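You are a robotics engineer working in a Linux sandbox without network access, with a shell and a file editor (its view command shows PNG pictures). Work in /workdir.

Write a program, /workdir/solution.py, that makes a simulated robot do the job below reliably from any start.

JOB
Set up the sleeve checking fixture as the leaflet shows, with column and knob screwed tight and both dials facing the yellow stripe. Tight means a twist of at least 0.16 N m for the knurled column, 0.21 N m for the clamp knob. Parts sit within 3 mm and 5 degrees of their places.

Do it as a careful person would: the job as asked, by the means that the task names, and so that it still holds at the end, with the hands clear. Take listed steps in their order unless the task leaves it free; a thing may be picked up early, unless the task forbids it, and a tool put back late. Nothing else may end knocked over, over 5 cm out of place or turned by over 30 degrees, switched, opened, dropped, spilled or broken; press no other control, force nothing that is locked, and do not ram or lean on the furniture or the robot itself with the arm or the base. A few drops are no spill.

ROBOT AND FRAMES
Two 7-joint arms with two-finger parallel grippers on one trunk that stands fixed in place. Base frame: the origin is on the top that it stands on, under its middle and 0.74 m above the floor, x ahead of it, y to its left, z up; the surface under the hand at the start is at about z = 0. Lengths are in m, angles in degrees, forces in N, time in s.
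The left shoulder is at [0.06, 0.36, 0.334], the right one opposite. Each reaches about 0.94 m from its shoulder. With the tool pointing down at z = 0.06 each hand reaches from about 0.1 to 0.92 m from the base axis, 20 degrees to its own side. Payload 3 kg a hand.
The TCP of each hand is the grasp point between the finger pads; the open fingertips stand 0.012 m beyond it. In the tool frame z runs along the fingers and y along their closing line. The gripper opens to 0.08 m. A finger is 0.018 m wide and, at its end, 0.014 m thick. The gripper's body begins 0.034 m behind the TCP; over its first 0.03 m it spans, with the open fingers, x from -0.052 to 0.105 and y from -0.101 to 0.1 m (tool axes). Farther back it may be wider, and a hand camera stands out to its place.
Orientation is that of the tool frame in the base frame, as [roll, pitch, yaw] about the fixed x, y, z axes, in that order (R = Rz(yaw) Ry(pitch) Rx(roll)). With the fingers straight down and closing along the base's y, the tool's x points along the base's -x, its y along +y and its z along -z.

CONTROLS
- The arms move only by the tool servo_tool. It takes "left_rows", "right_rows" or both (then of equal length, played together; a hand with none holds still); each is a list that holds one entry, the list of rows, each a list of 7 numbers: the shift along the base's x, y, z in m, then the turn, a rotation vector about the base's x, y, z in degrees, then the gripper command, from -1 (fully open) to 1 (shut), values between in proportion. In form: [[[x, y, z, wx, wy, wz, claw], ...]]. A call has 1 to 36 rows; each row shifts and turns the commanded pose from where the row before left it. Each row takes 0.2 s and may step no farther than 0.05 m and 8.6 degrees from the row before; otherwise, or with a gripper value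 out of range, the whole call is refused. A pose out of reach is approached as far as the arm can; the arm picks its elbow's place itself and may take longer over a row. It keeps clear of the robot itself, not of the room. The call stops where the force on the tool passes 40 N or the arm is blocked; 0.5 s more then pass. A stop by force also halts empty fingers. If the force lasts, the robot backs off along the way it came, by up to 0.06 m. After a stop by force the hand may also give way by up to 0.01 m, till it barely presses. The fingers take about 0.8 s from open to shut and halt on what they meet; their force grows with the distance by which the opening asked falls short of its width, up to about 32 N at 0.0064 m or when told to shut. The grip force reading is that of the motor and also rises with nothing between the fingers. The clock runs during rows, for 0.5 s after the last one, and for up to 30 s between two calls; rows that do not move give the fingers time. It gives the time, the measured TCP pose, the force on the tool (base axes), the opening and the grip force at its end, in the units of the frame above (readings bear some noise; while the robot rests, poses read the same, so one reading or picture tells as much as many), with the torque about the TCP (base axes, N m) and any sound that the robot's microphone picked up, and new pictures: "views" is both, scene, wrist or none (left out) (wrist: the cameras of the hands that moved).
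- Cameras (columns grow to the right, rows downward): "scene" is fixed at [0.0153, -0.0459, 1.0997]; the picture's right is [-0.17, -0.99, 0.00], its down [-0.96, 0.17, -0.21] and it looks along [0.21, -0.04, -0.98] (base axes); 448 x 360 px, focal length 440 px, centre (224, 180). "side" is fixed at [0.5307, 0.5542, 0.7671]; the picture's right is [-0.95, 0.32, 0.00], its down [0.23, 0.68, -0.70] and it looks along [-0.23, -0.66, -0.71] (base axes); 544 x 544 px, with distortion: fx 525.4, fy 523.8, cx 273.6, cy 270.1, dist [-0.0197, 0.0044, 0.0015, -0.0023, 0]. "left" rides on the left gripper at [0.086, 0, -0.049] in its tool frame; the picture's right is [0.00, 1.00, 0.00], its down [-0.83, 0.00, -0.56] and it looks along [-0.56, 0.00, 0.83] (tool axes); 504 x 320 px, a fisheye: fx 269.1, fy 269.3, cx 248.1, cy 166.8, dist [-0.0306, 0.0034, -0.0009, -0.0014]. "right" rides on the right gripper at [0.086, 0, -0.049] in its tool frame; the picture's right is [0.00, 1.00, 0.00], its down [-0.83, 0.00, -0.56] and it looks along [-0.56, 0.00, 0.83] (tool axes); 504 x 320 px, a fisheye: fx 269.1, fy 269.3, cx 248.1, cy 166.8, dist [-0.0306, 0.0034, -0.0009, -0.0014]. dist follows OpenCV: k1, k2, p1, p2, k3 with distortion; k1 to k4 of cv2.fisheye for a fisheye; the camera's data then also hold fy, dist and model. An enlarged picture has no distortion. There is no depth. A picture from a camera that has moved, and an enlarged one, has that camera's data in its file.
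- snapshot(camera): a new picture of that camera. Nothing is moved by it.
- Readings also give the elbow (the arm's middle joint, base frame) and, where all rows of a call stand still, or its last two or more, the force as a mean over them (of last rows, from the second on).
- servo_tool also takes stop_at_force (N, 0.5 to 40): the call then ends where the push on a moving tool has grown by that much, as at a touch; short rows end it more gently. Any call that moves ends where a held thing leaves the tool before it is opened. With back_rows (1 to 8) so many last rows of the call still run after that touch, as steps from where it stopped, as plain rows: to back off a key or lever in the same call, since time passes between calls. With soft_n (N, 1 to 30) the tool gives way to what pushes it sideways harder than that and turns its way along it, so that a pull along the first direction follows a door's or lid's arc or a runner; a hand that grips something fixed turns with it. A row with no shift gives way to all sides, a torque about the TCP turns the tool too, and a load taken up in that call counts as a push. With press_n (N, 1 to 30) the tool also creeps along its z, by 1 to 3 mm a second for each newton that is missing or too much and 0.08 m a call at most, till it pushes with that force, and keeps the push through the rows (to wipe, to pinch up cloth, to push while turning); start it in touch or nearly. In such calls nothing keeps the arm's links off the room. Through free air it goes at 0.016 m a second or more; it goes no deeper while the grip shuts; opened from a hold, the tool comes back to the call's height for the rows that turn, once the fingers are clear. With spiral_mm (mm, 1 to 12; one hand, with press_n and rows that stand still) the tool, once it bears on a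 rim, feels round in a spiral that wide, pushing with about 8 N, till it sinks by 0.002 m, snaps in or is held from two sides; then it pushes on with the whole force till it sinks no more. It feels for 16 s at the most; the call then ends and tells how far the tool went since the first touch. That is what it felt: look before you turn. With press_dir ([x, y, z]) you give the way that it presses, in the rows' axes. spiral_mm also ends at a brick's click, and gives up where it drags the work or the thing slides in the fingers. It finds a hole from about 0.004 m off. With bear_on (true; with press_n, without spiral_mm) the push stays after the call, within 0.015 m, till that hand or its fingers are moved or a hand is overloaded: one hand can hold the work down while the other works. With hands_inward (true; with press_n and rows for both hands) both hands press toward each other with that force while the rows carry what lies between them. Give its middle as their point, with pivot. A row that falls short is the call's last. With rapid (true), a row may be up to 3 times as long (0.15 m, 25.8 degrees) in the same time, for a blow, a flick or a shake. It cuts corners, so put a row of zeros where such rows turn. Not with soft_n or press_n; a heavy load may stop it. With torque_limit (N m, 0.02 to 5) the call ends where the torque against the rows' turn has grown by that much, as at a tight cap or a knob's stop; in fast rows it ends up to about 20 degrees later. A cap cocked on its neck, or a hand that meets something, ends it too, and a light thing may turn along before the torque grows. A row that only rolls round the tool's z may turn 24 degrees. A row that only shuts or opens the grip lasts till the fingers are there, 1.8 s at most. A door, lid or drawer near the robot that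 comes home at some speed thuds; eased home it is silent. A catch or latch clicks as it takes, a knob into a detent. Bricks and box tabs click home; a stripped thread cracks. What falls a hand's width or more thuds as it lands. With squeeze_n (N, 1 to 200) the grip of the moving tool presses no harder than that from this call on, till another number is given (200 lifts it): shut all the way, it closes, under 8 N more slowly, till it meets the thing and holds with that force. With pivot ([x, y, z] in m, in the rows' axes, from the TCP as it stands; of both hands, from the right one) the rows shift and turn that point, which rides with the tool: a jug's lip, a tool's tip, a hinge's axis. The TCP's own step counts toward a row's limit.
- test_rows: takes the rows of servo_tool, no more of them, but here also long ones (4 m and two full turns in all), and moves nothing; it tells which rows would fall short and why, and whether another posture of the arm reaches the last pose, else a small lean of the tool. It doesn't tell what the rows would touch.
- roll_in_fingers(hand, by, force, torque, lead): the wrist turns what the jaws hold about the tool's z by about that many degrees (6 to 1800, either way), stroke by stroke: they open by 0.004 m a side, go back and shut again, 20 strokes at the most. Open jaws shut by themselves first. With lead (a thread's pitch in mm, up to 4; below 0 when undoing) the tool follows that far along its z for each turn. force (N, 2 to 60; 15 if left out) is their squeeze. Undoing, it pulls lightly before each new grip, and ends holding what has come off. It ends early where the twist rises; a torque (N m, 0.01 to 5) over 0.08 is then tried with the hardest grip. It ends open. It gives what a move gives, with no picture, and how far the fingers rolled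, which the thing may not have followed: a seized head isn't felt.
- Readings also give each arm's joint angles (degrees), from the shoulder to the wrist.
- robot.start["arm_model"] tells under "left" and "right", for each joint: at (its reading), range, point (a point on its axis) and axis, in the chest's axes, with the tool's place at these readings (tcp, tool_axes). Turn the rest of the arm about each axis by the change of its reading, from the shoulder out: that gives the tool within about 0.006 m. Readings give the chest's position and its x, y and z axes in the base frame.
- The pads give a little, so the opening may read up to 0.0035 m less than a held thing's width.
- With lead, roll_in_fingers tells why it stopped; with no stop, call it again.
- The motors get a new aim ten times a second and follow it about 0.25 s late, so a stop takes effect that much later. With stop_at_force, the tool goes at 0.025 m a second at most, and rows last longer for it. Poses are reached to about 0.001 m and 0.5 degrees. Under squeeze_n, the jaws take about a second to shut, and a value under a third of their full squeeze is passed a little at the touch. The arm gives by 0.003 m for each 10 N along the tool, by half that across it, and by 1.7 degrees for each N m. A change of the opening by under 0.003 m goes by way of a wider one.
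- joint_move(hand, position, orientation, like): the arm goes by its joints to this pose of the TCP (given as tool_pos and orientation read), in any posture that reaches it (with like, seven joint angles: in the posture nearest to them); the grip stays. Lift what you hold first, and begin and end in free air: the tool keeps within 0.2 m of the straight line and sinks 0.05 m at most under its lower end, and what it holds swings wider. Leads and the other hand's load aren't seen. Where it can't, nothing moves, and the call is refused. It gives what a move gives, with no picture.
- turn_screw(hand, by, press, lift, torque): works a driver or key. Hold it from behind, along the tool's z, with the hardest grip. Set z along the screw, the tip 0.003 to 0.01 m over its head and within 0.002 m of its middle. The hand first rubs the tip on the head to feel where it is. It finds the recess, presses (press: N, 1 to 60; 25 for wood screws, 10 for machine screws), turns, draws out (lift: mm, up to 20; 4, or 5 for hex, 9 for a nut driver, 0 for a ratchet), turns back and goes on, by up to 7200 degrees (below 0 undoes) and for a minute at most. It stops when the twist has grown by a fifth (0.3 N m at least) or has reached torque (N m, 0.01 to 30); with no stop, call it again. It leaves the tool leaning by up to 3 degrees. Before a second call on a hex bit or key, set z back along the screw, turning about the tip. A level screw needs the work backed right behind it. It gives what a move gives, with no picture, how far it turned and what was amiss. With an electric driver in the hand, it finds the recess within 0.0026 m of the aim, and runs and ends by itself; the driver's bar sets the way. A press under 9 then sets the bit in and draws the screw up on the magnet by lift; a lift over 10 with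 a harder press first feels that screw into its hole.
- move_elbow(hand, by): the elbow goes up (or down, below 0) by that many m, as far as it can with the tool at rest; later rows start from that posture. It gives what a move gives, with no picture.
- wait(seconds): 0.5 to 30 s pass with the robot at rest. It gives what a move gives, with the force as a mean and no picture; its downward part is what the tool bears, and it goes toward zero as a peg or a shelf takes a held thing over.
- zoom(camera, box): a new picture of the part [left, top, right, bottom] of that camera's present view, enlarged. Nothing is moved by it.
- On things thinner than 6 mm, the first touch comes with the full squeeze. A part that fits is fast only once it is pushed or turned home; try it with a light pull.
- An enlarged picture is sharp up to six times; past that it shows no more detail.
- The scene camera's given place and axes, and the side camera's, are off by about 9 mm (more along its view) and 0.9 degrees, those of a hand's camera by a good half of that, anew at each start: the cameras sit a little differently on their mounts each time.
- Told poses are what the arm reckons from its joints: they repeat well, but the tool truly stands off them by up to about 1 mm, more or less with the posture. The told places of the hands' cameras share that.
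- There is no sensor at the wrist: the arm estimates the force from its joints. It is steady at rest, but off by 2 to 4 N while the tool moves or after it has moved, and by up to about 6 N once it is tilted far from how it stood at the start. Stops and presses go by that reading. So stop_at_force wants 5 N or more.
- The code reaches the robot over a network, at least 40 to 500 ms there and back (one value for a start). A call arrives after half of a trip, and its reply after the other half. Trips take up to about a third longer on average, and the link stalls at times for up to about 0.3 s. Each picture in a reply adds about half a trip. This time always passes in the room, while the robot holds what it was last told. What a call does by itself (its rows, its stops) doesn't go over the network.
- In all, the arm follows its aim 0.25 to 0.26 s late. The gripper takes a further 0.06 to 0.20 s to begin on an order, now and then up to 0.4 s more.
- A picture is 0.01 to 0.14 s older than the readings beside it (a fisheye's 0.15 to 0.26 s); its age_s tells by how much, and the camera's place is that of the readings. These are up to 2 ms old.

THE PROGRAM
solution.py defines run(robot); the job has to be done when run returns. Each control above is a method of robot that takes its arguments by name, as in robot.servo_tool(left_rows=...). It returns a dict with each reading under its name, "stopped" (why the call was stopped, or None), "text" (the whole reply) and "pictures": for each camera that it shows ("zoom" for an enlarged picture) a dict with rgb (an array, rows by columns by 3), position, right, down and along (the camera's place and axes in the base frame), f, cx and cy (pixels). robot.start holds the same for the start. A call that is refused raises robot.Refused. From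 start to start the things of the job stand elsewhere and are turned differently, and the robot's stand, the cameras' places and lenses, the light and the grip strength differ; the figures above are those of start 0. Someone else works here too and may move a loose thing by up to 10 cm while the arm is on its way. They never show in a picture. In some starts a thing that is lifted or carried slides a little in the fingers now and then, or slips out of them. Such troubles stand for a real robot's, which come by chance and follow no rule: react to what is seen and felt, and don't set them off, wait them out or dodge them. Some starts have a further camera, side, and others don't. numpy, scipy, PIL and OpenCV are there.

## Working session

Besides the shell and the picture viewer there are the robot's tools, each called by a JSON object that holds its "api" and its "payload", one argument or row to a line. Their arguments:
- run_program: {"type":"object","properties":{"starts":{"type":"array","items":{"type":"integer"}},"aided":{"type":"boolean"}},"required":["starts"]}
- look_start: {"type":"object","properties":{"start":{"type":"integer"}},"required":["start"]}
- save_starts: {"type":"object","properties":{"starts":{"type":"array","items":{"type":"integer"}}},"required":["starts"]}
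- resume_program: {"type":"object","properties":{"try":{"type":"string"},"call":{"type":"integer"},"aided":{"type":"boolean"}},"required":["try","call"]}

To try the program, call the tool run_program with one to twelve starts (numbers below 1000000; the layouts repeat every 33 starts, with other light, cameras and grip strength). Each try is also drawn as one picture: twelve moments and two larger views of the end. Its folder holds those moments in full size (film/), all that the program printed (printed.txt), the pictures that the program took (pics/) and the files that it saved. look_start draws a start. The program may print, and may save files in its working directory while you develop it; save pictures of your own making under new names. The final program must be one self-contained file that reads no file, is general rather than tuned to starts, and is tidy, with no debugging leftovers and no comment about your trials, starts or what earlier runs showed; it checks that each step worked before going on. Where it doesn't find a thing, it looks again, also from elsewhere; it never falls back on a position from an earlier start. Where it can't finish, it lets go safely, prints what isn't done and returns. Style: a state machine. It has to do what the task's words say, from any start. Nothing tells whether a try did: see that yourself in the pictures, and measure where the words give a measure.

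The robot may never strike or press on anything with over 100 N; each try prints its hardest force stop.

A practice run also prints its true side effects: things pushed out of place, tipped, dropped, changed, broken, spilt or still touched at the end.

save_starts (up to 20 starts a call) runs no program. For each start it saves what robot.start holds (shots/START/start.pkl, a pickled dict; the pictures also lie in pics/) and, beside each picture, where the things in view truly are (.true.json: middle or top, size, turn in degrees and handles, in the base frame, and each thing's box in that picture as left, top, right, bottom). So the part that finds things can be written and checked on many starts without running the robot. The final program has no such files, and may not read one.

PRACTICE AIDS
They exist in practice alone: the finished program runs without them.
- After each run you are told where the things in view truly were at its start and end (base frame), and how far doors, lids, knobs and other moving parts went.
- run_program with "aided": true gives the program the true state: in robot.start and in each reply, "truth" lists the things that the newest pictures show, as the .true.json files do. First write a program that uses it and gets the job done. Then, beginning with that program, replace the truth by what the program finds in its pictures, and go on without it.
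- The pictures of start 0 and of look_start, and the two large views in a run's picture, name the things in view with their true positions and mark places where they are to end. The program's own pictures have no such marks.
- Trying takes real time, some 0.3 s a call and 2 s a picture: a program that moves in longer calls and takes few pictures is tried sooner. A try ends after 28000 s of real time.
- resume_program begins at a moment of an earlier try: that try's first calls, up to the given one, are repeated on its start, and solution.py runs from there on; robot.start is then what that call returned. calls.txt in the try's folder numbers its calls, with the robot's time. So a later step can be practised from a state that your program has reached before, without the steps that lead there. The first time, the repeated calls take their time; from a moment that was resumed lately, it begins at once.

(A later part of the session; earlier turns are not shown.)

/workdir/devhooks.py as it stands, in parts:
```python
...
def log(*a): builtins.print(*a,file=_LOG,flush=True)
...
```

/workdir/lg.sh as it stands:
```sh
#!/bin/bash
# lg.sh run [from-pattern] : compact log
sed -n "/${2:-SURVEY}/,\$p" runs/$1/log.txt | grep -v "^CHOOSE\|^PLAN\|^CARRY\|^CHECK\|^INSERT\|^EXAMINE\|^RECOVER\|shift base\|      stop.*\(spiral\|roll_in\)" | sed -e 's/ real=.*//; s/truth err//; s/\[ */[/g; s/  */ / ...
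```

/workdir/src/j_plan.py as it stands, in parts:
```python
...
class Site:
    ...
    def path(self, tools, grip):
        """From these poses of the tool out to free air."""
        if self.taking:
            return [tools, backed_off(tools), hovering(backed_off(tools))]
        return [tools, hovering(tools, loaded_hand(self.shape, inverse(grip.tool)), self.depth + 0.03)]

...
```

{"api": "save_starts", "payload": {
  "starts": [240,241,242,243,244,245,246,247,248,249,250,251,252,253,254,255,256,257,258,259]
}}

```text
shots/240: start.pkl, pics/000_scene.true.json, pics/000_right.true.json, pics/000_left.true.json, pics/000_side.true.json
shots/241: start.pkl, pics/000_scene.true.json, pics/000_right.true.json, pics/000_left.true.json, pics/000_side.true.json
shots/242: start.pkl, pics/000_scene.true.json, pics/000_right.true.json, pics/000_left.true.json, pics/000_side.true.json
shots/243: start.pkl, pics/000_scene.true.json, pics/000_right.true.json, pics/000_left.true.json, pics/000_side.true.json
shots/244: start.pkl, pics/000_scene.true.json, pics/000_right.true.json, pics/000_left.true.json, pics/000_side.true.json
shots/245: start.pkl, pics/000_scene.true.json, pics/000_right.true.json, pics/000_left.true.json, pics/000_side.true.json
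shots/246: start.pkl, pics/000_scene.true.json, pics/000_right.true.json, pics/000_left.true.json, pics/000_side.true.json
shots/247: start.pkl, pics/000_scene.true.json, pics/000_right.true.json, pics/000_left.true.json, pics/000_side.true.json
start 248: the simulator could not run this start; take another
shots/249: start.pkl, pics/000_scene.true.json, pics/000_right.true.json, pics/000_left.true.json, pics/000_side.true.json
shots/250: start.pkl, pics/000_scene.true.json, pics/000_right.true.json, pics/000_left.true.json, pics/000_side.true.json
shots/251: start.pkl, pics/000_scene.true.json, pics/000_right.true.json, pics/000_left.true.json, pics/000_side.true.json
shots/252: start.pkl, pics/000_scene.true.json, pics/000_right.true.json, pics/000_left.true.json, pics/000_side.true.json
shots/253: start.pkl, pics/000_scene.true.json, pics/000_right.true.json, pics/000_left.true.json, pics/000_side.true.json
shots/254: start.pkl, pics/000_scene.true.json, pics/000_right.true.json, pics/000_left.true.json, pics/000_side.true.json
shots/255: start.pkl, pics/000_scene.true.json, pics/000_right.true.json, pics/000_left.true.json, pics/000_side.true.json
shots/256: start.pkl, pics/000_scene.true.json, pics/000_right.true.json, pics/000_left.true.json, pics/000_side.true.json
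shots/257: start.pkl, pics/000_scene.true.json, pics/000_right.true.json, pics/000_left.true.json, pics/000_side.true.json
shots/258: start.pkl, pics/000_scene.true.json, pics/000_right.true.json, pics/000_left.true.json, pics/000_side.true.json
shots/259: start.pkl, pics/000_scene.true.json, pics/000_right.true.json, pics/000_left.true.json, pics/000_side.true.json
```

{"api": "save_starts", "payload": {
  "starts": [260,261,262,263,264,265,266,267,268,269,270,271,272,273,274,275,276,277,278,279]
}}

```text
shots/260: start.pkl, pics/000_scene.true.json, pics/000_right.true.json, pics/000_left.true.json, pics/000_side.true.json
shots/261: start.pkl, pics/000_scene.true.json, pics/000_right.true.json, pics/000_left.true.json, pics/000_side.true.json
shots/262: start.pkl, pics/000_scene.true.json, pics/000_right.true.json, pics/000_left.true.json, pics/000_side.true.json
shots/263: start.pkl, pics/000_scene.true.json, pics/000_right.true.json, pics/000_left.true.json, pics/000_side.true.json
shots/264: start.pkl, pics/000_scene.true.json, pics/000_right.true.json, pics/000_left.true.json, pics/000_side.true.json
shots/265: start.pkl, pics/000_scene.true.json, pics/000_right.true.json, pics/000_left.true.json, pics/000_side.true.json
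shots/266: start.pkl, pics/000_scene.true.json, pics/000_right.true.json, pics/000_left.true.json, pics/000_side.true.json
shots/267: start.pkl, pics/000_scene.true.json, pics/000_right.true.json, pics/000_left.true.json, pics/000_side.true.json
shots/268: start.pkl, pics/000_scene.true.json, pics/000_right.true.json, pics/000_left.true.json, pics/000_side.true.json
shots/269: start.pkl, pics/000_scene.true.json, pics/000_right.true.json, pics/000_left.true.json, pics/000_side.true.json
shots/270: start.pkl, pics/000_scene.true.json, pics/000_right.true.json, pics/000_left.true.json, pics/000_side.true.json
shots/271: start.pkl, pics/000_scene.true.json, pics/000_right.true.json, pics/000_left.true.json, pics/000_side.true.json
shots/272: start.pkl, pics/000_scene.true.json, pics/000_right.true.json, pics/000_left.true.json, pics/000_side.true.json
shots/273: start.pkl, pics/000_scene.true.json, pics/000_right.true.json, pics/000_left.true.json, pics/000_side.true.json
shots/274: start.pkl, pics/000_scene.true.json, pics/000_right.true.json, pics/000_left.true.json, pics/000_side.true.json
shots/275: start.pkl, pics/000_scene.true.json, pics/000_right.true.json, pics/000_left.true.json, pics/000_side.true.json
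shots/276: start.pkl, pics/000_scene.true.json, pics/000_right.true.json, pics/000_left.true.json, pics/000_side.true.json
shots/277: start.pkl, pics/000_scene.true.json, pics/000_right.true.json, pics/000_left.true.json, pics/000_side.true.json
shots/278: start.pkl, pics/000_scene.true.json, pics/000_right.true.json, pics/000_left.true.json, pics/000_side.true.json
shots/279: start.pkl, pics/000_scene.true.json, pics/000_right.true.json, pics/000_left.true.json, pics/000_side.true.json
```

{"api": "save_starts", "payload": {
  "starts": [280,281,282,283,284,285,286,287,288,289,290,291,292,293,294,295,296,297,298,299]
}}

```text
shots/280: start.pkl, pics/000_scene.true.json, pics/000_right.true.json, pics/000_left.true.json, pics/000_side.true.json
shots/281: start.pkl, pics/000_scene.true.json, pics/000_right.true.json, pics/000_left.true.json, pics/000_side.true.json
shots/282: start.pkl, pics/000_scene.true.json, pics/000_right.true.json, pics/000_left.true.json, pics/000_side.true.json
shots/283: start.pkl, pics/000_scene.true.json, pics/000_right.true.json, pics/000_left.true.json, pics/000_side.true.json
shots/284: start.pkl, pics/000_scene.true.json, pics/000_right.true.json, pics/000_left.true.json, pics/000_side.true.json
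shots/285: start.pkl, pics/000_scene.true.json, pics/000_right.true.json, pics/000_left.true.json, pics/000_side.true.json
shots/286: start.pkl, pics/000_scene.true.json, pics/000_right.true.json, pics/000_left.true.json, pics/000_side.true.json
shots/287: start.pkl, pics/000_scene.true.json, pics/000_right.true.json, pics/000_left.true.json, pics/000_side.true.json
shots/288: start.pkl, pics/000_scene.true.json, pics/000_right.true.json, pics/000_left.true.json, pics/000_side.true.json
shots/289: start.pkl, pics/000_scene.true.json, pics/000_right.true.json, pics/000_left.true.json, pics/000_side.true.json
shots/290: start.pkl, pics/000_scene.true.json, pics/000_right.true.json, pics/000_left.true.json, pics/000_side.true.json
shots/291: start.pkl, pics/000_scene.true.json, pics/000_right.true.json, pics/000_left.true.json, pics/000_side.true.json
shots/292: start.pkl, pics/000_scene.true.json, pics/000_right.true.json, pics/000_left.true.json, pics/000_side.true.json
shots/293: start.pkl, pics/000_scene.true.json, pics/000_right.true.json, pics/000_left.true.json, pics/000_side.true.json
shots/294: start.pkl, pics/000_scene.true.json, pics/000_right.true.json, pics/000_left.true.json, pics/000_side.true.json
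shots/295: start.pkl, pics/000_scene.true.json, pics/000_right.true.json, pics/000_left.true.json, pics/000_side.true.json
shots/296: start.pkl, pics/000_scene.true.json, pics/000_right.true.json, pics/000_left.true.json, pics/000_side.true.json
shots/297: start.pkl, pics/000_scene.true.json, pics/000_right.true.json, pics/000_left.true.json, pics/000_side.true.json
shots/298: start.pkl, pics/000_scene.true.json, pics/000_right.true.json, pics/000_left.true.json, pics/000_side.true.json
shots/299: start.pkl, pics/000_scene.true.json, pics/000_right.true.json, pics/000_left.true.json, pics/000_side.true.json
```

```bash
cd /workdir; export PYTHONPATH=.:$PYTHONPATH OMP_NUM_THREADS=1 OPENBLAS_NUM_THREADS=1
cat > tmp/w3.py <<'E'
import glob,cv2,numpy as np,os
R=[]
def st(f):
    im=cv2.imread(f)[...,::-1].astype(np.float32); g=im.mean(2)
    l=np.log(cv2.GaussianBlur(im,(0,0),1.2)+8); strip=l[-10:-2,150:350].reshape(-1,3)
    pads=np.vstack([l[270:300,60:110].reshape(-1,3),l[270:300,394:444].reshape(-1,3)])
    m=np.median(pads,axis=0)
    noise=np.median(np.abs(g-cv2.GaussianBlur(g,(0,0),1.0))[20:-20,60:-60])
    gs=lambda s:np.hypot(cv2.Sobel(cv2.GaussianBlur(g,(0,0),s),cv2.CV_32F,1,0),cv2.Sobel(cv2.GaussianBlur(g,(0,0),s),cv2.CV_32F,0,1))[200:310,60:444]
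    sharp=np.percentile(gs(0.5),99.5)/np.percentile(gs(2.0),99.5)
    return m[0]-m[1],m[1]-m[2],np.median(g),noise/np.median(g)*100,sharp,(im.max(2)>250).mean()*100
for d in sorted(glob.glob('shots/2??')):
    for h in('left','right'):
        f=f'{d}/pics/000_{h}.png'
        if os.path.exists(f): R.append((int(d[6:]),h=='right',*st(f)))
for d in sorted(glob.glob('runs/04[01]_*')):
    pass
R=np.array(R,float)
np.set_printoptions(suppress=True,precision=2,linewidth=200)
for c,n in enumerate(['u','v','bright','noise','sharp','glare'],2):
    o=np.argsort(R[:,c]); print(n,'med',np.median(R[:,c]).round(2),'low',[(int(R[i,0]),'LR'[int(R[i,1])],round(R[i,c],2)) for i in o[:5]],'high',[(int(R[i,0]),'LR'[int(R[i,1])],round(R[i,c],2)) for i in o[-5:]])
np.save('tmp/stats.npy',R)
E
python3 tmp/w3.py | sed 's/np.float64//g'
```

```text
u med 0.09 low [(273, 'L', (-0.04)), (244, 'R', (-0.03)), (268, 'L', (-0.0)), (257, 'R', (0.01)), (268, 'R', (0.01))] high [(214, 'R', (0.17)), (244, 'L', (0.17)), (204, 'L', (0.17)), (203, 'R', (0.18)), (234, 'R', (0.21))]
v med 0.07 low [(273, 'L', (-0.02)), (250, 'R', (-0.02)), (233, 'L', (0.0)), (222, 'L', (0.01)), (286, 'R', (0.01))] high [(279, 'R', (0.17)), (244, 'L', (0.17)), (279, 'L', (0.17)), (221, 'R', (0.18)), (203, 'R', (0.19))]
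bright med 117.0 low [(295, 'R', (85.0)), (294, 'R', (87.0)), (266, 'L', (87.33)), (280, 'R', (88.33)), (206, 'R', (91.0))] high [(285, 'L', (153.0)), (257, 'L', (155.67)), (240, 'L', (155.67)), (262, 'L', (156.33)), (260, 'L', (157.0))]
noise med 0.75 low [(276, 'L', (0.33)), (277, 'R', (0.34)), (284, 'L', (0.35)), (216, 'R', (0.35)), (243, 'L', (0.36))] high [(294, 'R', (1.48)), (231, 'L', (1.49)), (258, 'R', (1.57)), (268, 'L', (1.57)), (205, 'L', (1.62))]
sharp med 2.24 low [(226, 'R', (1.71)), (223, 'L', (1.71)), (208, 'L', (1.71)), (286, 'R', (1.72)), (222, 'R', (1.73))] high [(254, 'L', (2.98)), (223, 'R', (3.01)), (292, 'R', (3.16)), (204, 'R', (3.21)), (241, 'R', (3.3))]
glare med 0.0 low [(200, 'L', (0.0)), (201, 'R', (0.0)), (203, 'L', (0.0)), (205, 'L', (0.0)), (206, 'L', (0.0))] high [(260, 'R', (0.51)), (212, 'R', (0.62)), (254, 'R', (0.97)), (204, 'R', (1.0)), (239, 'L', (5.14))]
```

{"api": "run_program", "payload": {
  "starts": [273,244,234,203,295,294,268,205,226,223,208,239]
}}

```text
start 273: the program ran to its end; ended at 1947 s after 990 calls; force stops 0; side effects: none; picture: runs/047_start273/film.png
truly, at the start (base frame, m): rest button middle [0.232, 0.162, 0.012], turned 115.0 degrees; rest button middle [0.287, 0.529, 0.012], turned -122.0 degrees; rest button middle [0.428, 0.361, 0.017], turned 53.0 degrees; centring spigot middle [0.227, 0.111, 0.019], turned -102.0 degrees; guide pillar middle [0.367, 0.376, 0.05], turned -94.0 degrees; master sleeve middle [0.455, -0.386, 0.015], turned -62.0 degrees; gauge bridge middle [0.216, -0.108, 0.006], turned -118.0 degrees; thick washer middle [0.246, -0.007, 0.004], turned 36.0 degrees; stem bush middle [0.201, 0.357, 0.01], turned -45.0 degrees; dial gauge middle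 [0.594, -0.271, 0.009], turned 162.0 degrees; stem bush middle [0.526, 0.467, 0.01], turned -168.0 degrees; dial gauge middle [0.486, -0.096, 0.017], turned 39.0 degrees; knurled column middle [0.21, -0.242, 0.045], turned -47.0 degrees; clamp knob middle [0.296, -0.335, 0.018], turned 27.0 degrees; fixture leaflet middle [0.615, 0.076, 0.133], turned -91.0 degrees; gauge parts board middle [0.367, -0.22, 0.024], turned -89.0 degrees
truly, at the end (base frame, m): rest button middle [0.312, 0.07, 0.021], turned 98.0 degrees; rest button middle [0.354, 0.094, 0.021], turned 163.0 degrees; rest button middle [0.354, 0.046, 0.021], turned -8.0 degrees; centring spigot middle [0.34, 0.07, 0.026], turned -174.0 degrees; guide pillar middle [0.34, -0.006, 0.053], turned -124.0 degrees; master sleeve middle [0.34, 0.07, 0.048], turned 103.0 degrees; gauge bridge middle [0.34, 0.07, 0.086], turned -90.0 degrees; thick washer middle [0.34, 0.146, 0.096], turned 123.0 degrees; stem bush middle [0.34, 0.096, 0.091], turned 30.0 degrees; dial gauge middle [0.34, 0.097, 0.11], turned -90.0 degrees; stem bush middle [0.34, 0.044, 0.091], turned 102.0 degrees; dial gauge middle [0.34, 0.044, 0.11], turned -90.0 degrees; knurled column middle [0.34, 0.146, 0.067], turned 58.0 degrees; clamp knob middle [0.34, 0.146, 0.11], turned -83.0 degrees
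The fixture is set up.

start 244: the program ran to its end; ended at 1644 s after 889 calls; force stops 0; side effects: none; picture: runs/047_start244/film.png
truly, at the start (base frame, m): rest button middle [0.432, 0.173, 0.012], turned -163.0 degrees; rest button middle [0.156, 0.076, 0.012], turned -67.0 degrees; rest button middle [0.269, 0.071, 0.012], turned 70.0 degrees; centring spigot middle [0.421, 0.216, 0.019], turned 4.0 degrees; guide pillar middle [0.341, 0.39, 0.05], turned -85.0 degrees; master sleeve middle [0.398, -0.221, 0.023], turned -16.0 degrees; gauge bridge middle [0.198, -0.081, 0.006], turned -129.0 degrees; thick washer middle [0.447, 0.099, 0.004], turned -103.0 degrees; stem bush middle [0.483, 0.238, 0.01], turned 2.0 degrees; dial gauge middle [0.242, -0.238, 0.013], turned 29.0 degrees; stem bush middle [0.323, 0.456, 0.01], turned 86.0 degrees; dial gauge middle [0.314, -0.165, 0.017], turned -71.0 degrees; knurled column middle [0.086, -0.222, 0.045], turned -63.0 degrees; clamp knob middle [0.397, -0.322, 0.018], turned -86.0 degrees; fixture leaflet middle [0.614, 0.07, 0.133], turned -90.0 degrees; pin block middle [0.34, 0.34, 0.01], turned -85.0 degrees
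truly, at the end (base frame, m): rest button middle [0.354, 0.094, 0.021], turned 91.0 degrees; rest button middle [0.354, 0.046, 0.021], turned -21.0 degrees; rest button middle [0.312, 0.07, 0.021], turned -95.0 degrees; centring spigot middle [0.34, 0.07, 0.026], turned 173.0 degrees; guide pillar middle [0.341, 0.39, 0.05], turned -85.0 degrees; master sleeve middle [0.398, -0.221, 0.023], turned -16.0 degrees; gauge bridge middle [0.198, -0.081, 0.006], turned -129.0 degrees; thick washer middle [0.447, 0.099, 0.004], turned -103.0 degrees; stem bush middle [0.483, 0.238, 0.01], turned 2.0 degrees; dial gauge middle [0.242, -0.238, 0.013], turned 29.0 degrees; stem bush middle [0.323, 0.456, 0.01], turned 86.0 degrees; dial gauge middle [0.314, -0.165, 0.017], turned -71.0 degrees; knurled column middle [0.339, 0.125, 0.035], turned 121.0 degrees; clamp knob middle [0.397, -0.322, 0.018], turned -86.0 degrees
Not done: column, pillar, sleeve, bridge, washer, knob, bush, bush, dial, dial (no column was found).

start 234: the program ran to its end; ended at 1754 s after 847 calls; force stops 0; side effects: none; picture: runs/047_start234/film.png
truly, at the start (base frame, m): rest button middle [0.214, 0.207, 0.012], turned 50.0 degrees; rest button middle [0.217, 0.149, 0.012], turned 19.0 degrees; rest button middle [0.189, 0.325, 0.012], turned -129.0 degrees; centring spigot middle [0.174, 0.537, 0.017], turned 11.0 degrees; guide pillar middle [0.384, 0.509, 0.05], turned -95.0 degrees; master sleeve middle [0.395, -0.338, 0.015], turned 40.0 degrees; gauge bridge middle [0.272, -0.284, 0.012], turned -68.0 degrees; thick washer middle [0.051, -0.074, 0.004], turned 67.0 degrees; stem bush middle [0.171, 0.249, 0.01], turned 35.0 degrees; dial gauge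 middle [0.233, 0.098, 0.009], turned -133.0 degrees; stem bush middle [0.23, 0.47, 0.01], turned 137.0 degrees; dial gauge middle [0.29, 0.056, 0.027], turned 29.0 degrees; knurled column middle [0.468, 0.121, 0.045], turned -153.0 degrees; clamp knob middle [0.577, -0.098, 0.01], turned -9.0 degrees; fixture leaflet middle [0.607, 0.193, 0.133], turned -92.0 degrees; pin block middle [0.375, 0.46, 0.01], turned -95.0 degrees
truly, at the end (base frame, m): rest button middle [0.354, 0.195, 0.021], turned 21.0 degrees; rest button middle [0.312, 0.17, 0.021], turned 126.0 degrees; rest button middle [0.354, 0.146, 0.021], turned -98.0 degrees; centring spigot middle [0.34, 0.17, 0.026], turned -109.0 degrees; guide pillar middle [0.34, 0.094, 0.053], turned -170.0 degrees; master sleeve middle [0.34, 0.17, 0.048], turned -65.0 degrees; gauge bridge middle [0.339, 0.17, 0.086], turned 90.0 degrees; thick washer middle [0.34, 0.246, 0.096], turned 80.0 degrees; stem bush middle [0.339, 0.196, 0.091], turned -6.0 degrees; dial gauge middle [0.34, 0.144, 0.11], turned -90.0 degrees; stem bush middle [0.34, 0.144, 0.091], turned 64.0 degrees; dial gauge middle [0.339, 0.196, 0.11], turned -90.0 degrees; knurled column middle [0.34, 0.246, 0.067], turned -3.0 degrees; clamp knob middle [0.34, 0.246, 0.11], turned 14.0 degrees; pin block middle [0.375, 0.46, 0.01], turned -95.0 degrees
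The fixture is set up.

start 203: the program ran to its end; ended at 2025 s after 886 calls; force stops 0; side effects: none; picture: runs/047_start203/film.png
truly, at the start (base frame, m): rest button middle [0.179, 0.507, 0.012], turned 66.0 degrees; rest button middle [0.191, 0.401, 0.012], turned -70.0 degrees; rest button middle [0.497, 0.576, 0.012], turned 139.0 degrees; centring spigot middle [0.467, 0.392, 0.017], turned 118.0 degrees; guide pillar middle [0.345, 0.5, 0.05], turned -90.0 degrees; master sleeve middle [0.22, 0.065, 0.015], turned -143.0 degrees; gauge bridge middle [0.269, -0.311, 0.011], turned 111.0 degrees; thick washer middle [0.426, -0.288, 0.01], turned -173.0 degrees; stem bush middle [0.385, 0.287, 0.016], turned 131.0 degrees; dial gauge middle [0.233, -0.132, 0.017], turned -167.0 degrees; stem bush middle [0.392, 0.635, 0.01], turned 52.0 degrees; dial gauge middle [0.152, -0.186, 0.009], turned -84.0 degrees; knurled column middle [0.22, 0.196, 0.045], turned 9.0 degrees; clamp knob middle [0.462, 0.099, 0.01], turned 4.0 degrees; fixture leaflet middle [0.613, 0.198, 0.133], turned -90.0 degrees; gauge parts board middle [0.347, -0.154, 0.024], turned -96.0 degrees
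truly, at the end (base frame, m): rest button middle [0.354, 0.194, 0.021], turned 33.0 degrees; rest button middle [0.312, 0.17, 0.021], turned -100.0 degrees; rest button middle [0.354, 0.146, 0.021], turned -86.0 degrees; centring spigot middle [0.34, 0.17, 0.026], turned -62.0 degrees; guide pillar middle [0.34, 0.094, 0.053], turned -165.0 degrees; master sleeve middle [0.34, 0.17, 0.048], turned -54.0 degrees; gauge bridge middle [0.34, 0.171, 0.086], turned -90.0 degrees; thick washer middle [0.339, 0.246, 0.096], turned -60.0 degrees; stem bush middle [0.34, 0.197, 0.091], turned 126.0 degrees; dial gauge middle [0.34, 0.197, 0.11], turned -90.0 degrees; stem bush middle [0.34, 0.144, 0.091], turned -1.0 degrees; dial gauge middle [0.339, 0.144, 0.11], turned -90.0 degrees; knurled column middle [0.34, 0.246, 0.067], turned 8.0 degrees; clamp knob middle [0.34, 0.246, 0.11], turned 56.0 degrees; pin block middle [0.34, 0.45, 0.01], turned -90.0 degrees
The fixture is set up.

start 295: the program ran to its end; ended at 1876 s after 962 calls; force stops 0; side effects: none; picture: runs/047_start295/film.png
truly, at the start (base frame, m): rest button middle [0.481, -0.144, 0.012], turned -13.0 degrees; rest button middle [0.447, -0.168, 0.007], turned -11.0 degrees; rest button middle [0.504, 0.154, 0.012], turned 68.0 degrees; centring spigot middle [0.211, -0.152, 0.017], turned -28.0 degrees; guide pillar middle [0.345, 0.2, 0.05], turned -90.0 degrees; master sleeve middle [0.129, -0.226, 0.015], turned -111.0 degrees; gauge bridge middle [0.161, -0.583, 0.012], turned 117.0 degrees; thick washer middle [0.162, -0.425, 0.012], turned -101.0 degrees; stem bush middle [0.515, 0.192, 0.01], turned 4.0 degrees; dial gauge middle [0.291, -0.534, 0.017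], turned 33.0 degrees; stem bush middle [0.204, 0.186, 0.01], turned 84.0 degrees; dial gauge middle [0.488, -0.249, 0.009], turned 18.0 degrees; knurled column middle [0.215, -0.212, 0.045], turned -180.0 degrees; clamp knob middle [0.612, -0.405, 0.01], turned -92.0 degrees; fixture leaflet middle [0.613, -0.088, 0.133], turned -90.0 degrees; gauge parts board middle [0.256, -0.428, 0.024], turned -89.0 degrees
truly, at the end (base frame, m): rest button middle [0.312, -0.13, 0.021], turned 137.0 degrees; rest button middle [0.354, -0.106, 0.021], turned 57.0 degrees; rest button middle [0.354, -0.154, 0.021], turned -97.0 degrees; centring spigot middle [0.34, -0.13, 0.026], turned -118.0 degrees; guide pillar middle [0.34, -0.206, 0.053], turned 31.0 degrees; master sleeve middle [0.34, -0.13, 0.048], turned 129.0 degrees; gauge bridge middle [0.34, -0.13, 0.086], turned 90.0 degrees; thick washer middle [0.34, -0.054, 0.096], turned 49.0 degrees; stem bush middle [0.34, -0.156, 0.091], turned -147.0 degrees; dial gauge middle [0.34, -0.103, 0.11], turned -90.0 degrees; stem bush middle [0.34, -0.103, 0.091], turned 66.0 degrees; dial gauge middle [0.34, -0.156, 0.11], turned -90.0 degrees; knurled column middle [0.34, -0.054, 0.067], turned 76.0 degrees; clamp knob middle [0.34, -0.054, 0.11], turned 32.0 degrees
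The fixture is set up.

start 294: the program ran to its end; ended at 1740 s after 875 calls; force stops 0; side effects: none; picture: runs/047_start294/film.png
truly, at the start (base frame, m): rest button middle [0.144, 0.093, 0.012], turned 107.0 degrees; rest button middle [0.445, 0.082, 0.012], turned -109.0 degrees; rest button middle [0.474, 0.266, 0.012], turned 158.0 degrees; centring spigot middle [0.517, 0.348, 0.017], turned -142.0 degrees; guide pillar middle [0.307, 0.389, 0.05], turned -97.0 degrees; master sleeve middle [0.454, -0.069, 0.015], turned 99.0 degrees; gauge bridge middle [0.159, -0.05, 0.006], turned 179.0 degrees; thick washer middle [0.105, -0.183, 0.004], turned 80.0 degrees; stem bush middle [0.439, 0.12, 0.01], turned -121.0 degrees; dial gauge middle [0.38, -0.399, 0.009], turned 50.0 degrees; stem bush middle [0.197, 0.127, 0.01], turned 81.0 degrees; dial gauge middle [0.349, -0.249, 0.017], turned -157.0 degrees; knurled column middle [0.278, -0.393, 0.013], turned -1.0 degrees; clamp knob middle [0.169, -0.141, 0.01], turned 5.0 degrees; fixture leaflet middle [0.614, 0.07, 0.133], turned -90.0 degrees; gauge parts board middle [0.345, -0.225, 0.024], turned -90.0 degrees
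truly, at the end (base frame, m): rest button middle [0.354, 0.046, 0.021], turned 138.0 degrees; rest button middle [0.312, 0.07, 0.021], turned -154.0 degrees; rest button middle [0.354, 0.094, 0.021], turned 114.0 degrees; centring spigot middle [0.34, 0.07, 0.026], turned 173.0 degrees; guide pillar middle [0.34, -0.006, 0.053], turned -36.0 degrees; master sleeve middle [0.34, 0.071, 0.048], turned 9.0 degrees; gauge bridge middle [0.34, 0.07, 0.086], turned -90.0 degrees; thick washer middle [0.34, 0.146, 0.096], turned 19.0 degrees; stem bush middle [0.34, 0.096, 0.091], turned 180.0 degrees; dial gauge middle [0.34, 0.044, 0.11], turned -90.0 degrees; stem bush middle [0.34, 0.043, 0.091], turned 140.0 degrees; dial gauge middle [0.34, 0.096, 0.11], turned -90.0 degrees; knurled column middle [0.34, 0.146, 0.067], turned 83.0 degrees; clamp knob middle [0.34, 0.146, 0.11], turned -139.0 degrees
The fixture is set up.

start 268: the program ran to its end; ended at 1765 s after 894 calls; force stops 0; side effects: none; picture: runs/047_start268/film.png
truly, at the start (base frame, m): rest button middle [0.476, 0.204, 0.012], turned 136.0 degrees; rest button middle [0.45, 0.052, 0.012], turned -84.0 degrees; rest button middle [0.119, 0.254, 0.012], turned 59.0 degrees; centring spigot middle [0.477, -0.123, 0.017], turned -147.0 degrees; guide pillar middle [0.325, 0.183, 0.05], turned -98.0 degrees; master sleeve middle [0.543, -0.44, 0.015], turned -95.0 degrees; gauge bridge middle [0.185, -0.207, 0.01], turned -61.0 degrees; thick washer middle [0.315, -0.257, 0.01], turned 54.0 degrees; stem bush middle [0.492, 0.253, 0.01], turned -86.0 degrees; dial gauge middle [0.375, -0.405, 0.017], turned -161.0 degrees; stem bush middle [0.215, -0.019, 0.01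], turned 169.0 degrees; dial gauge middle [0.272, -0.494, 0.017], turned 7.0 degrees; knurled column middle [0.173, -0.583, 0.045], turned 65.0 degrees; clamp knob middle [0.422, -0.311, 0.018], turned -71.0 degrees; fixture leaflet middle [0.614, -0.13, 0.133], turned -90.0 degrees; gauge parts board middle [0.327, -0.414, 0.024], turned -91.0 degrees
truly, at the end (base frame, m): rest button middle [0.354, -0.106, 0.021], turned -59.0 degrees; rest button middle [0.312, -0.13, 0.021], turned 51.0 degrees; rest button middle [0.354, -0.154, 0.021], turned 90.0 degrees; centring spigot middle [0.34, -0.13, 0.026], turned -12.0 degrees; guide pillar middle [0.34, -0.206, 0.053], turned -52.0 degrees; master sleeve middle [0.339, -0.13, 0.048], turned -65.0 degrees; gauge bridge middle [0.34, -0.13, 0.086], turned -90.0 degrees; thick washer middle [0.34, -0.054, 0.096], turned 67.0 degrees; stem bush middle [0.34, -0.156, 0.091], turned -131.0 degrees; dial gauge middle [0.34, -0.156, 0.11], turned -90.0 degrees; stem bush middle [0.34, -0.104, 0.091], turned -70.0 degrees; dial gauge middle [0.34, -0.104, 0.11], turned -90.0 degrees; knurled column middle [0.34, -0.054, 0.067], turned -10.0 degrees; clamp knob middle [0.34, -0.054, 0.11], turned 10.0 degrees; gauge parts board middle [0.327, -0.414, 0.024], turned -91.0 degrees
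The fixture is set up.

start 205: the program ran to its end; ended at 1877 s after 999 calls; force stops 0; side effects: none; picture: runs/047_start205/film.png
truly, at the start (base frame, m): rest button middle [0.26, 0.293, 0.007], turned -89.0 degrees; rest button middle [0.434, 0.201, 0.012], turned -151.0 degrees; rest button middle [0.171, 0.408, 0.012], turned 28.0 degrees; centring spigot middle [0.446, 0.115, 0.017], turned 37.0 degrees; guide pillar middle [0.345, 0.5, 0.05], turned -90.0 degrees; master sleeve middle [0.423, -0.009, 0.023], turned -112.0 degrees; gauge bridge middle [0.205, -0.088, 0.006], turned -89.0 degrees; thick washer middle [0.525, -0.206, 0.004], turned 66.0 degrees; stem bush middle [0.526, 0.422, 0.01], turned 10.0 degrees; dial gauge middle [0.394, -0.179, 0.024], turned 93.0 degrees; stem bush middle [0.474, 0.254, 0.01], turned -18.0 degrees; dial gauge middle [0.253, -0.297, 0.009], turned -101.0 degrees; knurled column middle [0.555, -0.121, 0.045], turned 133.0 degrees; clamp knob middle [0.418, -0.303, 0.01], turned 38.0 degrees; fixture leaflet middle [0.614, 0.17, 0.133], turned -90.0 degrees; gauge parts board middle [0.345, -0.125, 0.024], turned -90.0 degrees
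truly, at the end (base frame, m): rest button middle [0.354, 0.146, 0.021], turned -78.0 degrees; rest button middle [0.312, 0.17, 0.021], turned -121.0 degrees; rest button middle [0.354, 0.194, 0.021], turned -47.0 degrees; centring spigot middle [0.34, 0.17, 0.026], turned 82.0 degrees; guide pillar middle [0.34, 0.094, 0.053], turned -165.0 degrees; master sleeve middle [0.34, 0.17, 0.048], turned -97.0 degrees; gauge bridge middle [0.34, 0.17, 0.086], turned -90.0 degrees; thick washer middle [0.34, 0.246, 0.096], turned -10.0 degrees; stem bush middle [0.34, 0.144, 0.091], turned 70.0 degrees; dial gauge middle [0.34, 0.197, 0.11], turned -90.0 degrees; stem bush middle [0.34, 0.197, 0.091], turned 102.0 degrees; dial gauge middle [0.34, 0.144, 0.11], turned -90.0 degrees; knurled column middle [0.34, 0.246, 0.067], turned 178.0 degrees; clamp knob middle [0.34, 0.246, 0.11], turned 169.0 degrees; pin block middle [0.34, 0.45, 0.01], turned -90.0 degrees
The fixture is set up.

start 226: the program ran to its end; ended at 1992 s after 1001 calls; force stops 1, the hardest at 40 N; side effects: none; picture: runs/047_start226/film.png
truly, at the start (base frame, m): rest button middle [0.218, 0.502, 0.012], turned 148.0 degrees; rest button middle [0.198, 0.185, 0.012], turned -43.0 degrees; rest button middle [0.112, 0.249, 0.012], turned -19.0 degrees; centring spigot middle [0.436, 0.068, 0.017], turned 104.0 degrees; guide pillar middle [0.351, 0.38, 0.05], turned -77.0 degrees; master sleeve middle [0.573, -0.221, 0.015], turned 178.0 degrees; gauge bridge middle [0.322, -0.183, 0.014], turned 81.0 degrees; thick washer middle [0.418, -0.348, 0.011], turned 129.0 degrees; stem bush middle [0.171, 0.382, 0.01], turned 19.0 degrees; dial gauge middle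 [0.18, -0.22, 0.009], turned -72.0 degrees; stem bush middle [0.44, 0.135, 0.01], turned -81.0 degrees; dial gauge middle [0.472, 0.0, 0.009], turned 86.0 degrees; knurled column middle [0.255, -0.398, 0.045], turned -108.0 degrees; clamp knob middle [0.147, -0.138, 0.01], turned 119.0 degrees; fixture leaflet middle [0.615, 0.07, 0.133], turned -90.0 degrees; gauge parts board middle [0.345, -0.225, 0.024], turned -90.0 degrees
truly, at the end (base frame, m): rest button middle [0.354, 0.046, 0.021], turned 58.0 degrees; rest button middle [0.312, 0.07, 0.021], turned -59.0 degrees; rest button middle [0.354, 0.095, 0.021], turned 102.0 degrees; centring spigot middle [0.34, 0.07, 0.026], turned -135.0 degrees; guide pillar middle [0.34, -0.006, 0.053], turned 103.0 degrees; master sleeve middle [0.34, 0.07, 0.048], turned -106.0 degrees; gauge bridge middle [0.34, 0.07, 0.086], turned 90.0 degrees; thick washer middle [0.34, 0.146, 0.096], turned -59.0 degrees; stem bush middle [0.34, 0.043, 0.091], turned -84.0 degrees; dial gauge middle [0.34, 0.043, 0.11], turned -90.0 degrees; stem bush middle [0.34, 0.096, 0.091], turned -7.0 degrees; dial gauge middle [0.34, 0.096, 0.11], turned -90.0 degrees; knurled column middle [0.34, 0.146, 0.067], turned 13.0 degrees; clamp knob middle [0.34, 0.146, 0.11], turned 165.0 degrees
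The fixture is set up.

start 223: the program ran to its end; ended at 1730 s after 890 calls; force stops 0; side effects: none; picture: runs/047_start223/film.png
truly, at the start (base frame, m): rest button middle [0.222, 0.547, 0.012], turned 109.0 degrees; rest button middle [0.422, 0.18, 0.012], turned -43.0 degrees; rest button middle [0.531, 0.421, 0.012], turned -165.0 degrees; centring spigot middle [0.452, 0.277, 0.017], turned -75.0 degrees; guide pillar middle [0.361, 0.483, 0.05], turned -83.0 degrees; master sleeve middle [0.446, 0.104, 0.015], turned 103.0 degrees; gauge bridge middle [0.167, -0.043, 0.016], turned -61.0 degrees; thick washer middle [0.321, -0.236, 0.012], turned 63.0 degrees; stem bush middle [0.216, 0.622, 0.01], turned -174.0 degrees; dial gauge middle [0.243, 0.136, 0.009], turned -126.0 degrees; stem bush middle [0.193, 0.267, 0.01], turned -162.0 degrees; dial gauge middle [0.422, -0.236, 0.017], turned 106.0 degrees; knurled column middle [0.318, 0.007, 0.045], turned -47.0 degrees; clamp knob middle [0.536, -0.168, 0.01], turned -100.0 degrees; pin block middle [0.361, 0.433, 0.01], turned -83.0 degrees; fixture leaflet middle [0.613, 0.141, 0.133], turned -90.0 degrees
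truly, at the end (base frame, m): rest button middle [0.354, 0.146, 0.021], turned 34.0 degrees; rest button middle [0.312, 0.17, 0.021], turned 152.0 degrees; rest button middle [0.354, 0.194, 0.021], turned 164.0 degrees; centring spigot middle [0.34, 0.17, 0.026], turned 136.0 degrees; guide pillar middle [0.34, 0.094, 0.053], turned 6.0 degrees; master sleeve middle [0.34, 0.171, 0.048], turned 163.0 degrees; gauge bridge middle [0.34, 0.17, 0.086], turned -90.0 degrees; thick washer middle [0.339, 0.246, 0.096], turned 62.0 degrees; stem bush middle [0.34, 0.143, 0.091], turned 74.0 degrees; dial gauge middle [0.34, 0.196, 0.11], turned -90.0 degrees; stem bush middle [0.34, 0.196, 0.091], turned 155.0 degrees; dial gauge middle [0.34, 0.143, 0.11], turned -90.0 degrees; knurled column middle [0.34, 0.246, 0.067], turned -136.0 degrees; clamp knob middle [0.34, 0.246, 0.11], turned -94.0 degrees; pin block middle [0.361, 0.433, 0.01], turned -83.0 degrees
The fixture is set up.

start 208: the program ran to its end; ended at 1794 s after 908 calls; force stops 1, the hardest at 40 N; side effects: none; picture: runs/047_start208/film.png
truly, at the start (base frame, m): rest button middle [0.542, 0.307, 0.012], turned -92.0 degrees; rest button middle [0.485, 0.328, 0.012], turned 44.0 degrees; rest button middle [0.304, -0.156, 0.018], turned 136.0 degrees; centring spigot middle [0.308, 0.377, 0.019], turned 180.0 degrees; guide pillar middle [0.345, 0.3, 0.05], turned -90.0 degrees; master sleeve middle [0.454, -0.179, 0.019], turned 82.0 degrees; gauge bridge middle [0.267, -0.495, 0.006], turned 164.0 degrees; thick washer middle [0.418, -0.437, 0.012], turned 91.0 degrees; stem bush middle [0.447, 0.123, 0.01], turned 126.0 degrees; dial gauge middle [0.44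, -0.059, 0.009], turned -155.0 degrees; stem bush middle [0.097, 0.157, 0.01], turned 66.0 degrees; dial gauge middle [0.239, -0.374, 0.029], turned -25.0 degrees; knurled column middle [0.188, -0.056, 0.045], turned -102.0 degrees; clamp knob middle [0.53, -0.329, 0.01], turned 135.0 degrees; fixture leaflet middle [0.607, -0.011, 0.133], turned -91.0 degrees; gauge parts board middle [0.345, -0.325, 0.024], turned -90.0 degrees
truly, at the end (base frame, m): rest button middle [0.354, -0.054, 0.021], turned -47.0 degrees; rest button middle [0.354, -0.006, 0.021], turned -106.0 degrees; rest button middle [0.312, -0.03, 0.021], turned -119.0 degrees; centring spigot middle [0.34, -0.03, 0.026], turned 157.0 degrees; guide pillar middle [0.34, -0.106, 0.053], turned -15.0 degrees; master sleeve middle [0.34, -0.03, 0.048], turned -74.0 degrees; gauge bridge middle [0.34, -0.03, 0.086], turned 90.0 degrees; thick washer middle [0.34, 0.046, 0.096], turned -15.0 degrees; stem bush middle [0.34, -0.004, 0.091], turned -112.0 degrees; dial gauge middle [0.34, -0.004, 0.11], turned -90.0 degrees; stem bush middle [0.339, -0.057, 0.091], turned 127.0 degrees; dial gauge middle [0.339, -0.057, 0.11], turned -90.0 degrees; knurled column middle [0.34, 0.046, 0.067], turned 79.0 degrees; clamp knob middle [0.34, 0.046, 0.11], turned 107.0 degrees
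The fixture is set up.

start 239: the program ran to its end; ended at 1928 s after 981 calls; force stops 0; side effects: none; picture: runs/047_start239/film.png
truly, at the start (base frame, m): rest button middle [0.362, 0.181, 0.012], turned -87.0 degrees; rest button middle [0.462, 0.042, 0.012], turned -26.0 degrees; rest button middle [0.42, 0.045, 0.012], turned -20.0 degrees; centring spigot middle [0.264, 0.409, 0.019], turned 67.0 degrees; guide pillar middle [0.388, 0.358, 0.05], turned -87.0 degrees; master sleeve middle [0.372, -0.12, 0.019], turned 59.0 degrees; gauge bridge middle [0.218, -0.106, 0.009], turned 166.0 degrees; thick washer middle [0.157, -0.281, 0.004], turned -130.0 degrees; stem bush middle [0.105, 0.063, 0.01], turned 32.0 degrees; dial gauge middle [0.269, -0.361, 0.017], turned -23.0 degrees; stem bush middle [0.459, 0.113, 0.01], turned -146.0 degrees; dial gauge middle [0.475, -0.106, 0.009], turned 125.0 degrees; knurled column middle [0.511, -0.328, 0.045], turned -75.0 degrees; clamp knob middle [0.136, -0.171, 0.01], turned 73.0 degrees; fixture leaflet middle [0.616, -0.005, 0.133], turned -89.0 degrees; gauge parts board middle [0.345, -0.275, 0.024], turned -90.0 degrees
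truly, at the end (base frame, m): rest button middle [0.354, -0.004, 0.021], turned 31.0 degrees; rest button middle [0.354, 0.045, 0.021], turned 127.0 degrees; rest button middle [0.312, 0.02, 0.021], turned 130.0 degrees; centring spigot middle [0.34, 0.02, 0.026], turned 82.0 degrees; guide pillar middle [0.34, -0.056, 0.053], turned 33.0 degrees; master sleeve middle [0.34, 0.02, 0.048], turned -56.0 degrees; gauge bridge middle [0.34, 0.021, 0.086], turned -90.0 degrees; thick washer middle [0.34, 0.096, 0.096], turned -151.0 degrees; stem bush middle [0.34, -0.006, 0.091], turned 46.0 degrees; dial gauge middle [0.339, 0.048, 0.11], turned -90.0 degrees; stem bush middle [0.339, 0.047, 0.091], turned 120.0 degrees; dial gauge middle [0.34, -0.005, 0.11], turned -90.0 degrees; knurled column middle [0.34, 0.096, 0.067], turned 95.0 degrees; clamp knob middle [0.34, 0.096, 0.11], turned -24.0 degrees
The fixture is set up.
```

```bash
cd /workdir; ./lg.sh 047_start244 "TAKE column" 220 | head -70; grep -h "passed its limit" runs/047_*/log.txt | cut -c1-200;  grep -n "!!" runs/047_*/log.txt | cut -c1-200
```

```text
TAKE column t=753
 plan left tilt -30 cost 9.7 open 8.0 to_seat False pad [26. 0. 51.5] leave [0.1616 0.0572 0.0576]
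 shift column [-0.1 -0. 0.1] 0.54 97
 closed 25.5 [-0.5 -1.2 0.6]
 hold column [0. -0.4 -0.7] [-0.2 -0.3 0.3] 0.57 98 25.5 tilt 0.6 
SET_DOWN column t=781
 examine column 0.73 [0.16 0.06 0.045] -> [0.1604 0.0594 0.044 ] tilt 0 [99, 100] [99, 100] False 
TAKE column t=813
 plan right tilt 0 cost 4.1 open 8.0 to_seat True pad [0. 0. 60.] leave [0.3401 0.1455 0.082 ]
 shift column [0.7 0.3 0.3] 0.62 101
 closed 25.2 [-0.3 1.8 2.3]
 exc right joint_move the column slipped out of the fingers
 !! CARRY the column slipped out of the fingers
 stop 844.9 servo_tool {'sum': [0.0, 0.0, 45.0, 0.0, 0.0, 0.0], 'n': 3, 'claw': 1.0} stopped in row 1 (right hand): the held thing left the tool; the commanded pose is now the measured one
SEARCH column t=845
 candidate column 0.33 [0.347 0.112 0.033] 
 examine column 0.21 [0.347 0.112 0.033] -> [0.3461 0.1125 0.0303] tilt 86 [105, 106] [105, 106] False 
 candidate column 0.32 [0.326 0.107 0.06 ] 
 examine column 0.4 [0.326 0.107 0.06 ] -> [0.337 0.1242 0.0402] tilt 3 [107, 108, 109, 110] [108, 109] False 
 candidate column 0.36 [0.331 -0.188 0.052] 
 examine column 0.07 [0.331 -0.188 0.052] -> [0.3085 -0.1701 0.0478] tilt 30 [125, 126] [125, 126] False 
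 candidate column 0.33 [0.381 -0.257 0.047] 
 examine column 0.32 [0.381 -0.257 0.047] -> [0.3931 -0.1952 0.0679] tilt 27 [127, 128, 129, 130] [127, 129] True 
 candidate column 0.43 [0.36 0.049 0.068] 
 examine column 0.19 [0.36 0.049 0.068] -> [0.3646 0.0424 0.0406] tilt 100 [144, 145] [144, 145] False 
 candidate column 0.37 [0.321 0.233 0.043] 
 examine column 0.07 [0.321 0.233 0.043] -> [0.2812 0.2382 0.005 ] tilt 88 [147, 148] [147, 148] False 
 candidate column 0.48 [0.358 0.045 0.052] 
 examine column 0.18 [0.358 0.045 0.052] -> [0.3586 0.0342 0.0678] tilt 168 [151, 152] [151, 152] False 
 candidate column 0.42 [0.387 0.135 0.048] 
 examine column 0.03 [0.387 0.135 0.048] -> [0.4038 0.1024 0.0451] tilt 10 [155, 156] [155, 156] False 
 candidate column 0.51 [0.748 0.402 0.043] 
 examine column 0.02 [0.748 0.402 0.043] -> [0.7592 0.4017 0.0339] tilt 37 [160, 161] [160, 161] False 
 candidate column 0.51 [0.748 0.397 0.043] 
 candidate column 0.51 [0.748 0.401 0.043] 
 candidate column 0.51 [0.748 0.395 0.043] 
 candidate column 0.51 [0.748 0.376 0.043] 
 examine column 0.02 [0.748 0.376 0.043] -> [0.7588 0.3774 0.0349] tilt 40 [162, 163] [162, 163] False 
 candidate column 0.5 [0.748 0.375 0.043] 
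 candidate column 0.5 [0.748 0.406 0.043] 
 candidate column 0.5 [0.747 0.424 0.043] 
 examine column 0.02 [0.747 0.424 0.043] -> [0.7592 0.4433 0.0339] tilt 44 [164, 165] [164, 165] False 
 candidate column 0.5 [0.748 0.347 0.043] 
 examine column 0.03 [0.748 0.347 0.043] -> [0.7569 0.3438 0.0354] tilt 30 [166, 167] [166, 167] False 
 candidate column 0.5 [0.748 0.346 0.043] 
 candidate column 0.5 [0.748 0.358 0.043] 
 candidate column 0.5 [0.748 0.413 0.043] 
 candidate column 0.5 [0.748 0.364 0.043] 
 candidate column 0.5 [0.747 0.342 0.044] 
 candidate column 0.42 [0.714 0.326 0.032] 
 candidate column 0.42 [0.733 0.451 0.013] 
 candidate column 0.41 [0.713 0.447 0.033] 
 candidate column 0.41 [0.73 0.45 0.016] 
 candidate column 0.41 [0.711 0.333 0.035] 
 candidate column 0.4 [0.732 0.451 0.014] 
 candidate column 0.39 [0.7 0.452 0.045] 
 candidate column 0.39 [0.711 0.336 0.034] 
 candidate column 0.34 [0.734 0.436 0.012] 
 candidate column 0.35 [0.281 -0.273 0.071] 
 examine column 0.14 [0.281 -0.273 0.071] -> [0.2522 -0.2469 0.0474] tilt 31 [170, 171] [170, 171] True 
 candidate column 0.36 [0.32 0.12 0.083] 
 examine column 0.21 [0.32 0.12 0.083] -> [0.3165 0.1005 0.0316] tilt 91 [181, 182] [181, 182] False 
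 candidate column 0.36 [0.361 0.076 0.049] 
 examine column 0.35 [0.361 0.076 0.049] -> [0.3109 0.1064 0.0313] tilt 89 [183, 184, 185, 186] [185, 186] False 
 candidate column 0.38 [0.346 0.228 0.028] 
 examine column 0.11 [0.346 0.228 0.028] -> [0.3727 0.2398 0.0181] tilt 93 [188, 189] [188, 189] False 
 candidate column 0.31 [0.355 0.099 0.048] 
 examine column 0.36 [0.355 0.099 0.048] -> [0.3157 0.1175 0.0826] tilt 25 [191, 192, 193, 194] [192, 194] False 
 candidate column 0.48 [0.339 -0.012 0.061] 
 examine column 0.06 [0.339 -0.012 0.061] -> [0.3456 -0.0187 0.0464] tilt 176 [198, 199] [198, 199] False 
runs/047_start226/log.txt:206:   !! TAKE the bridge slipped out of the fingers
runs/047_start239/log.txt:134:   !! TAKE the column slipped out of the fingers
runs/047_start239/log.txt:231:   !! TAKE the washer slipped out of the fingers
runs/047_start244/log.txt:137:   !! CARRY the column slipped out of the fingers
```

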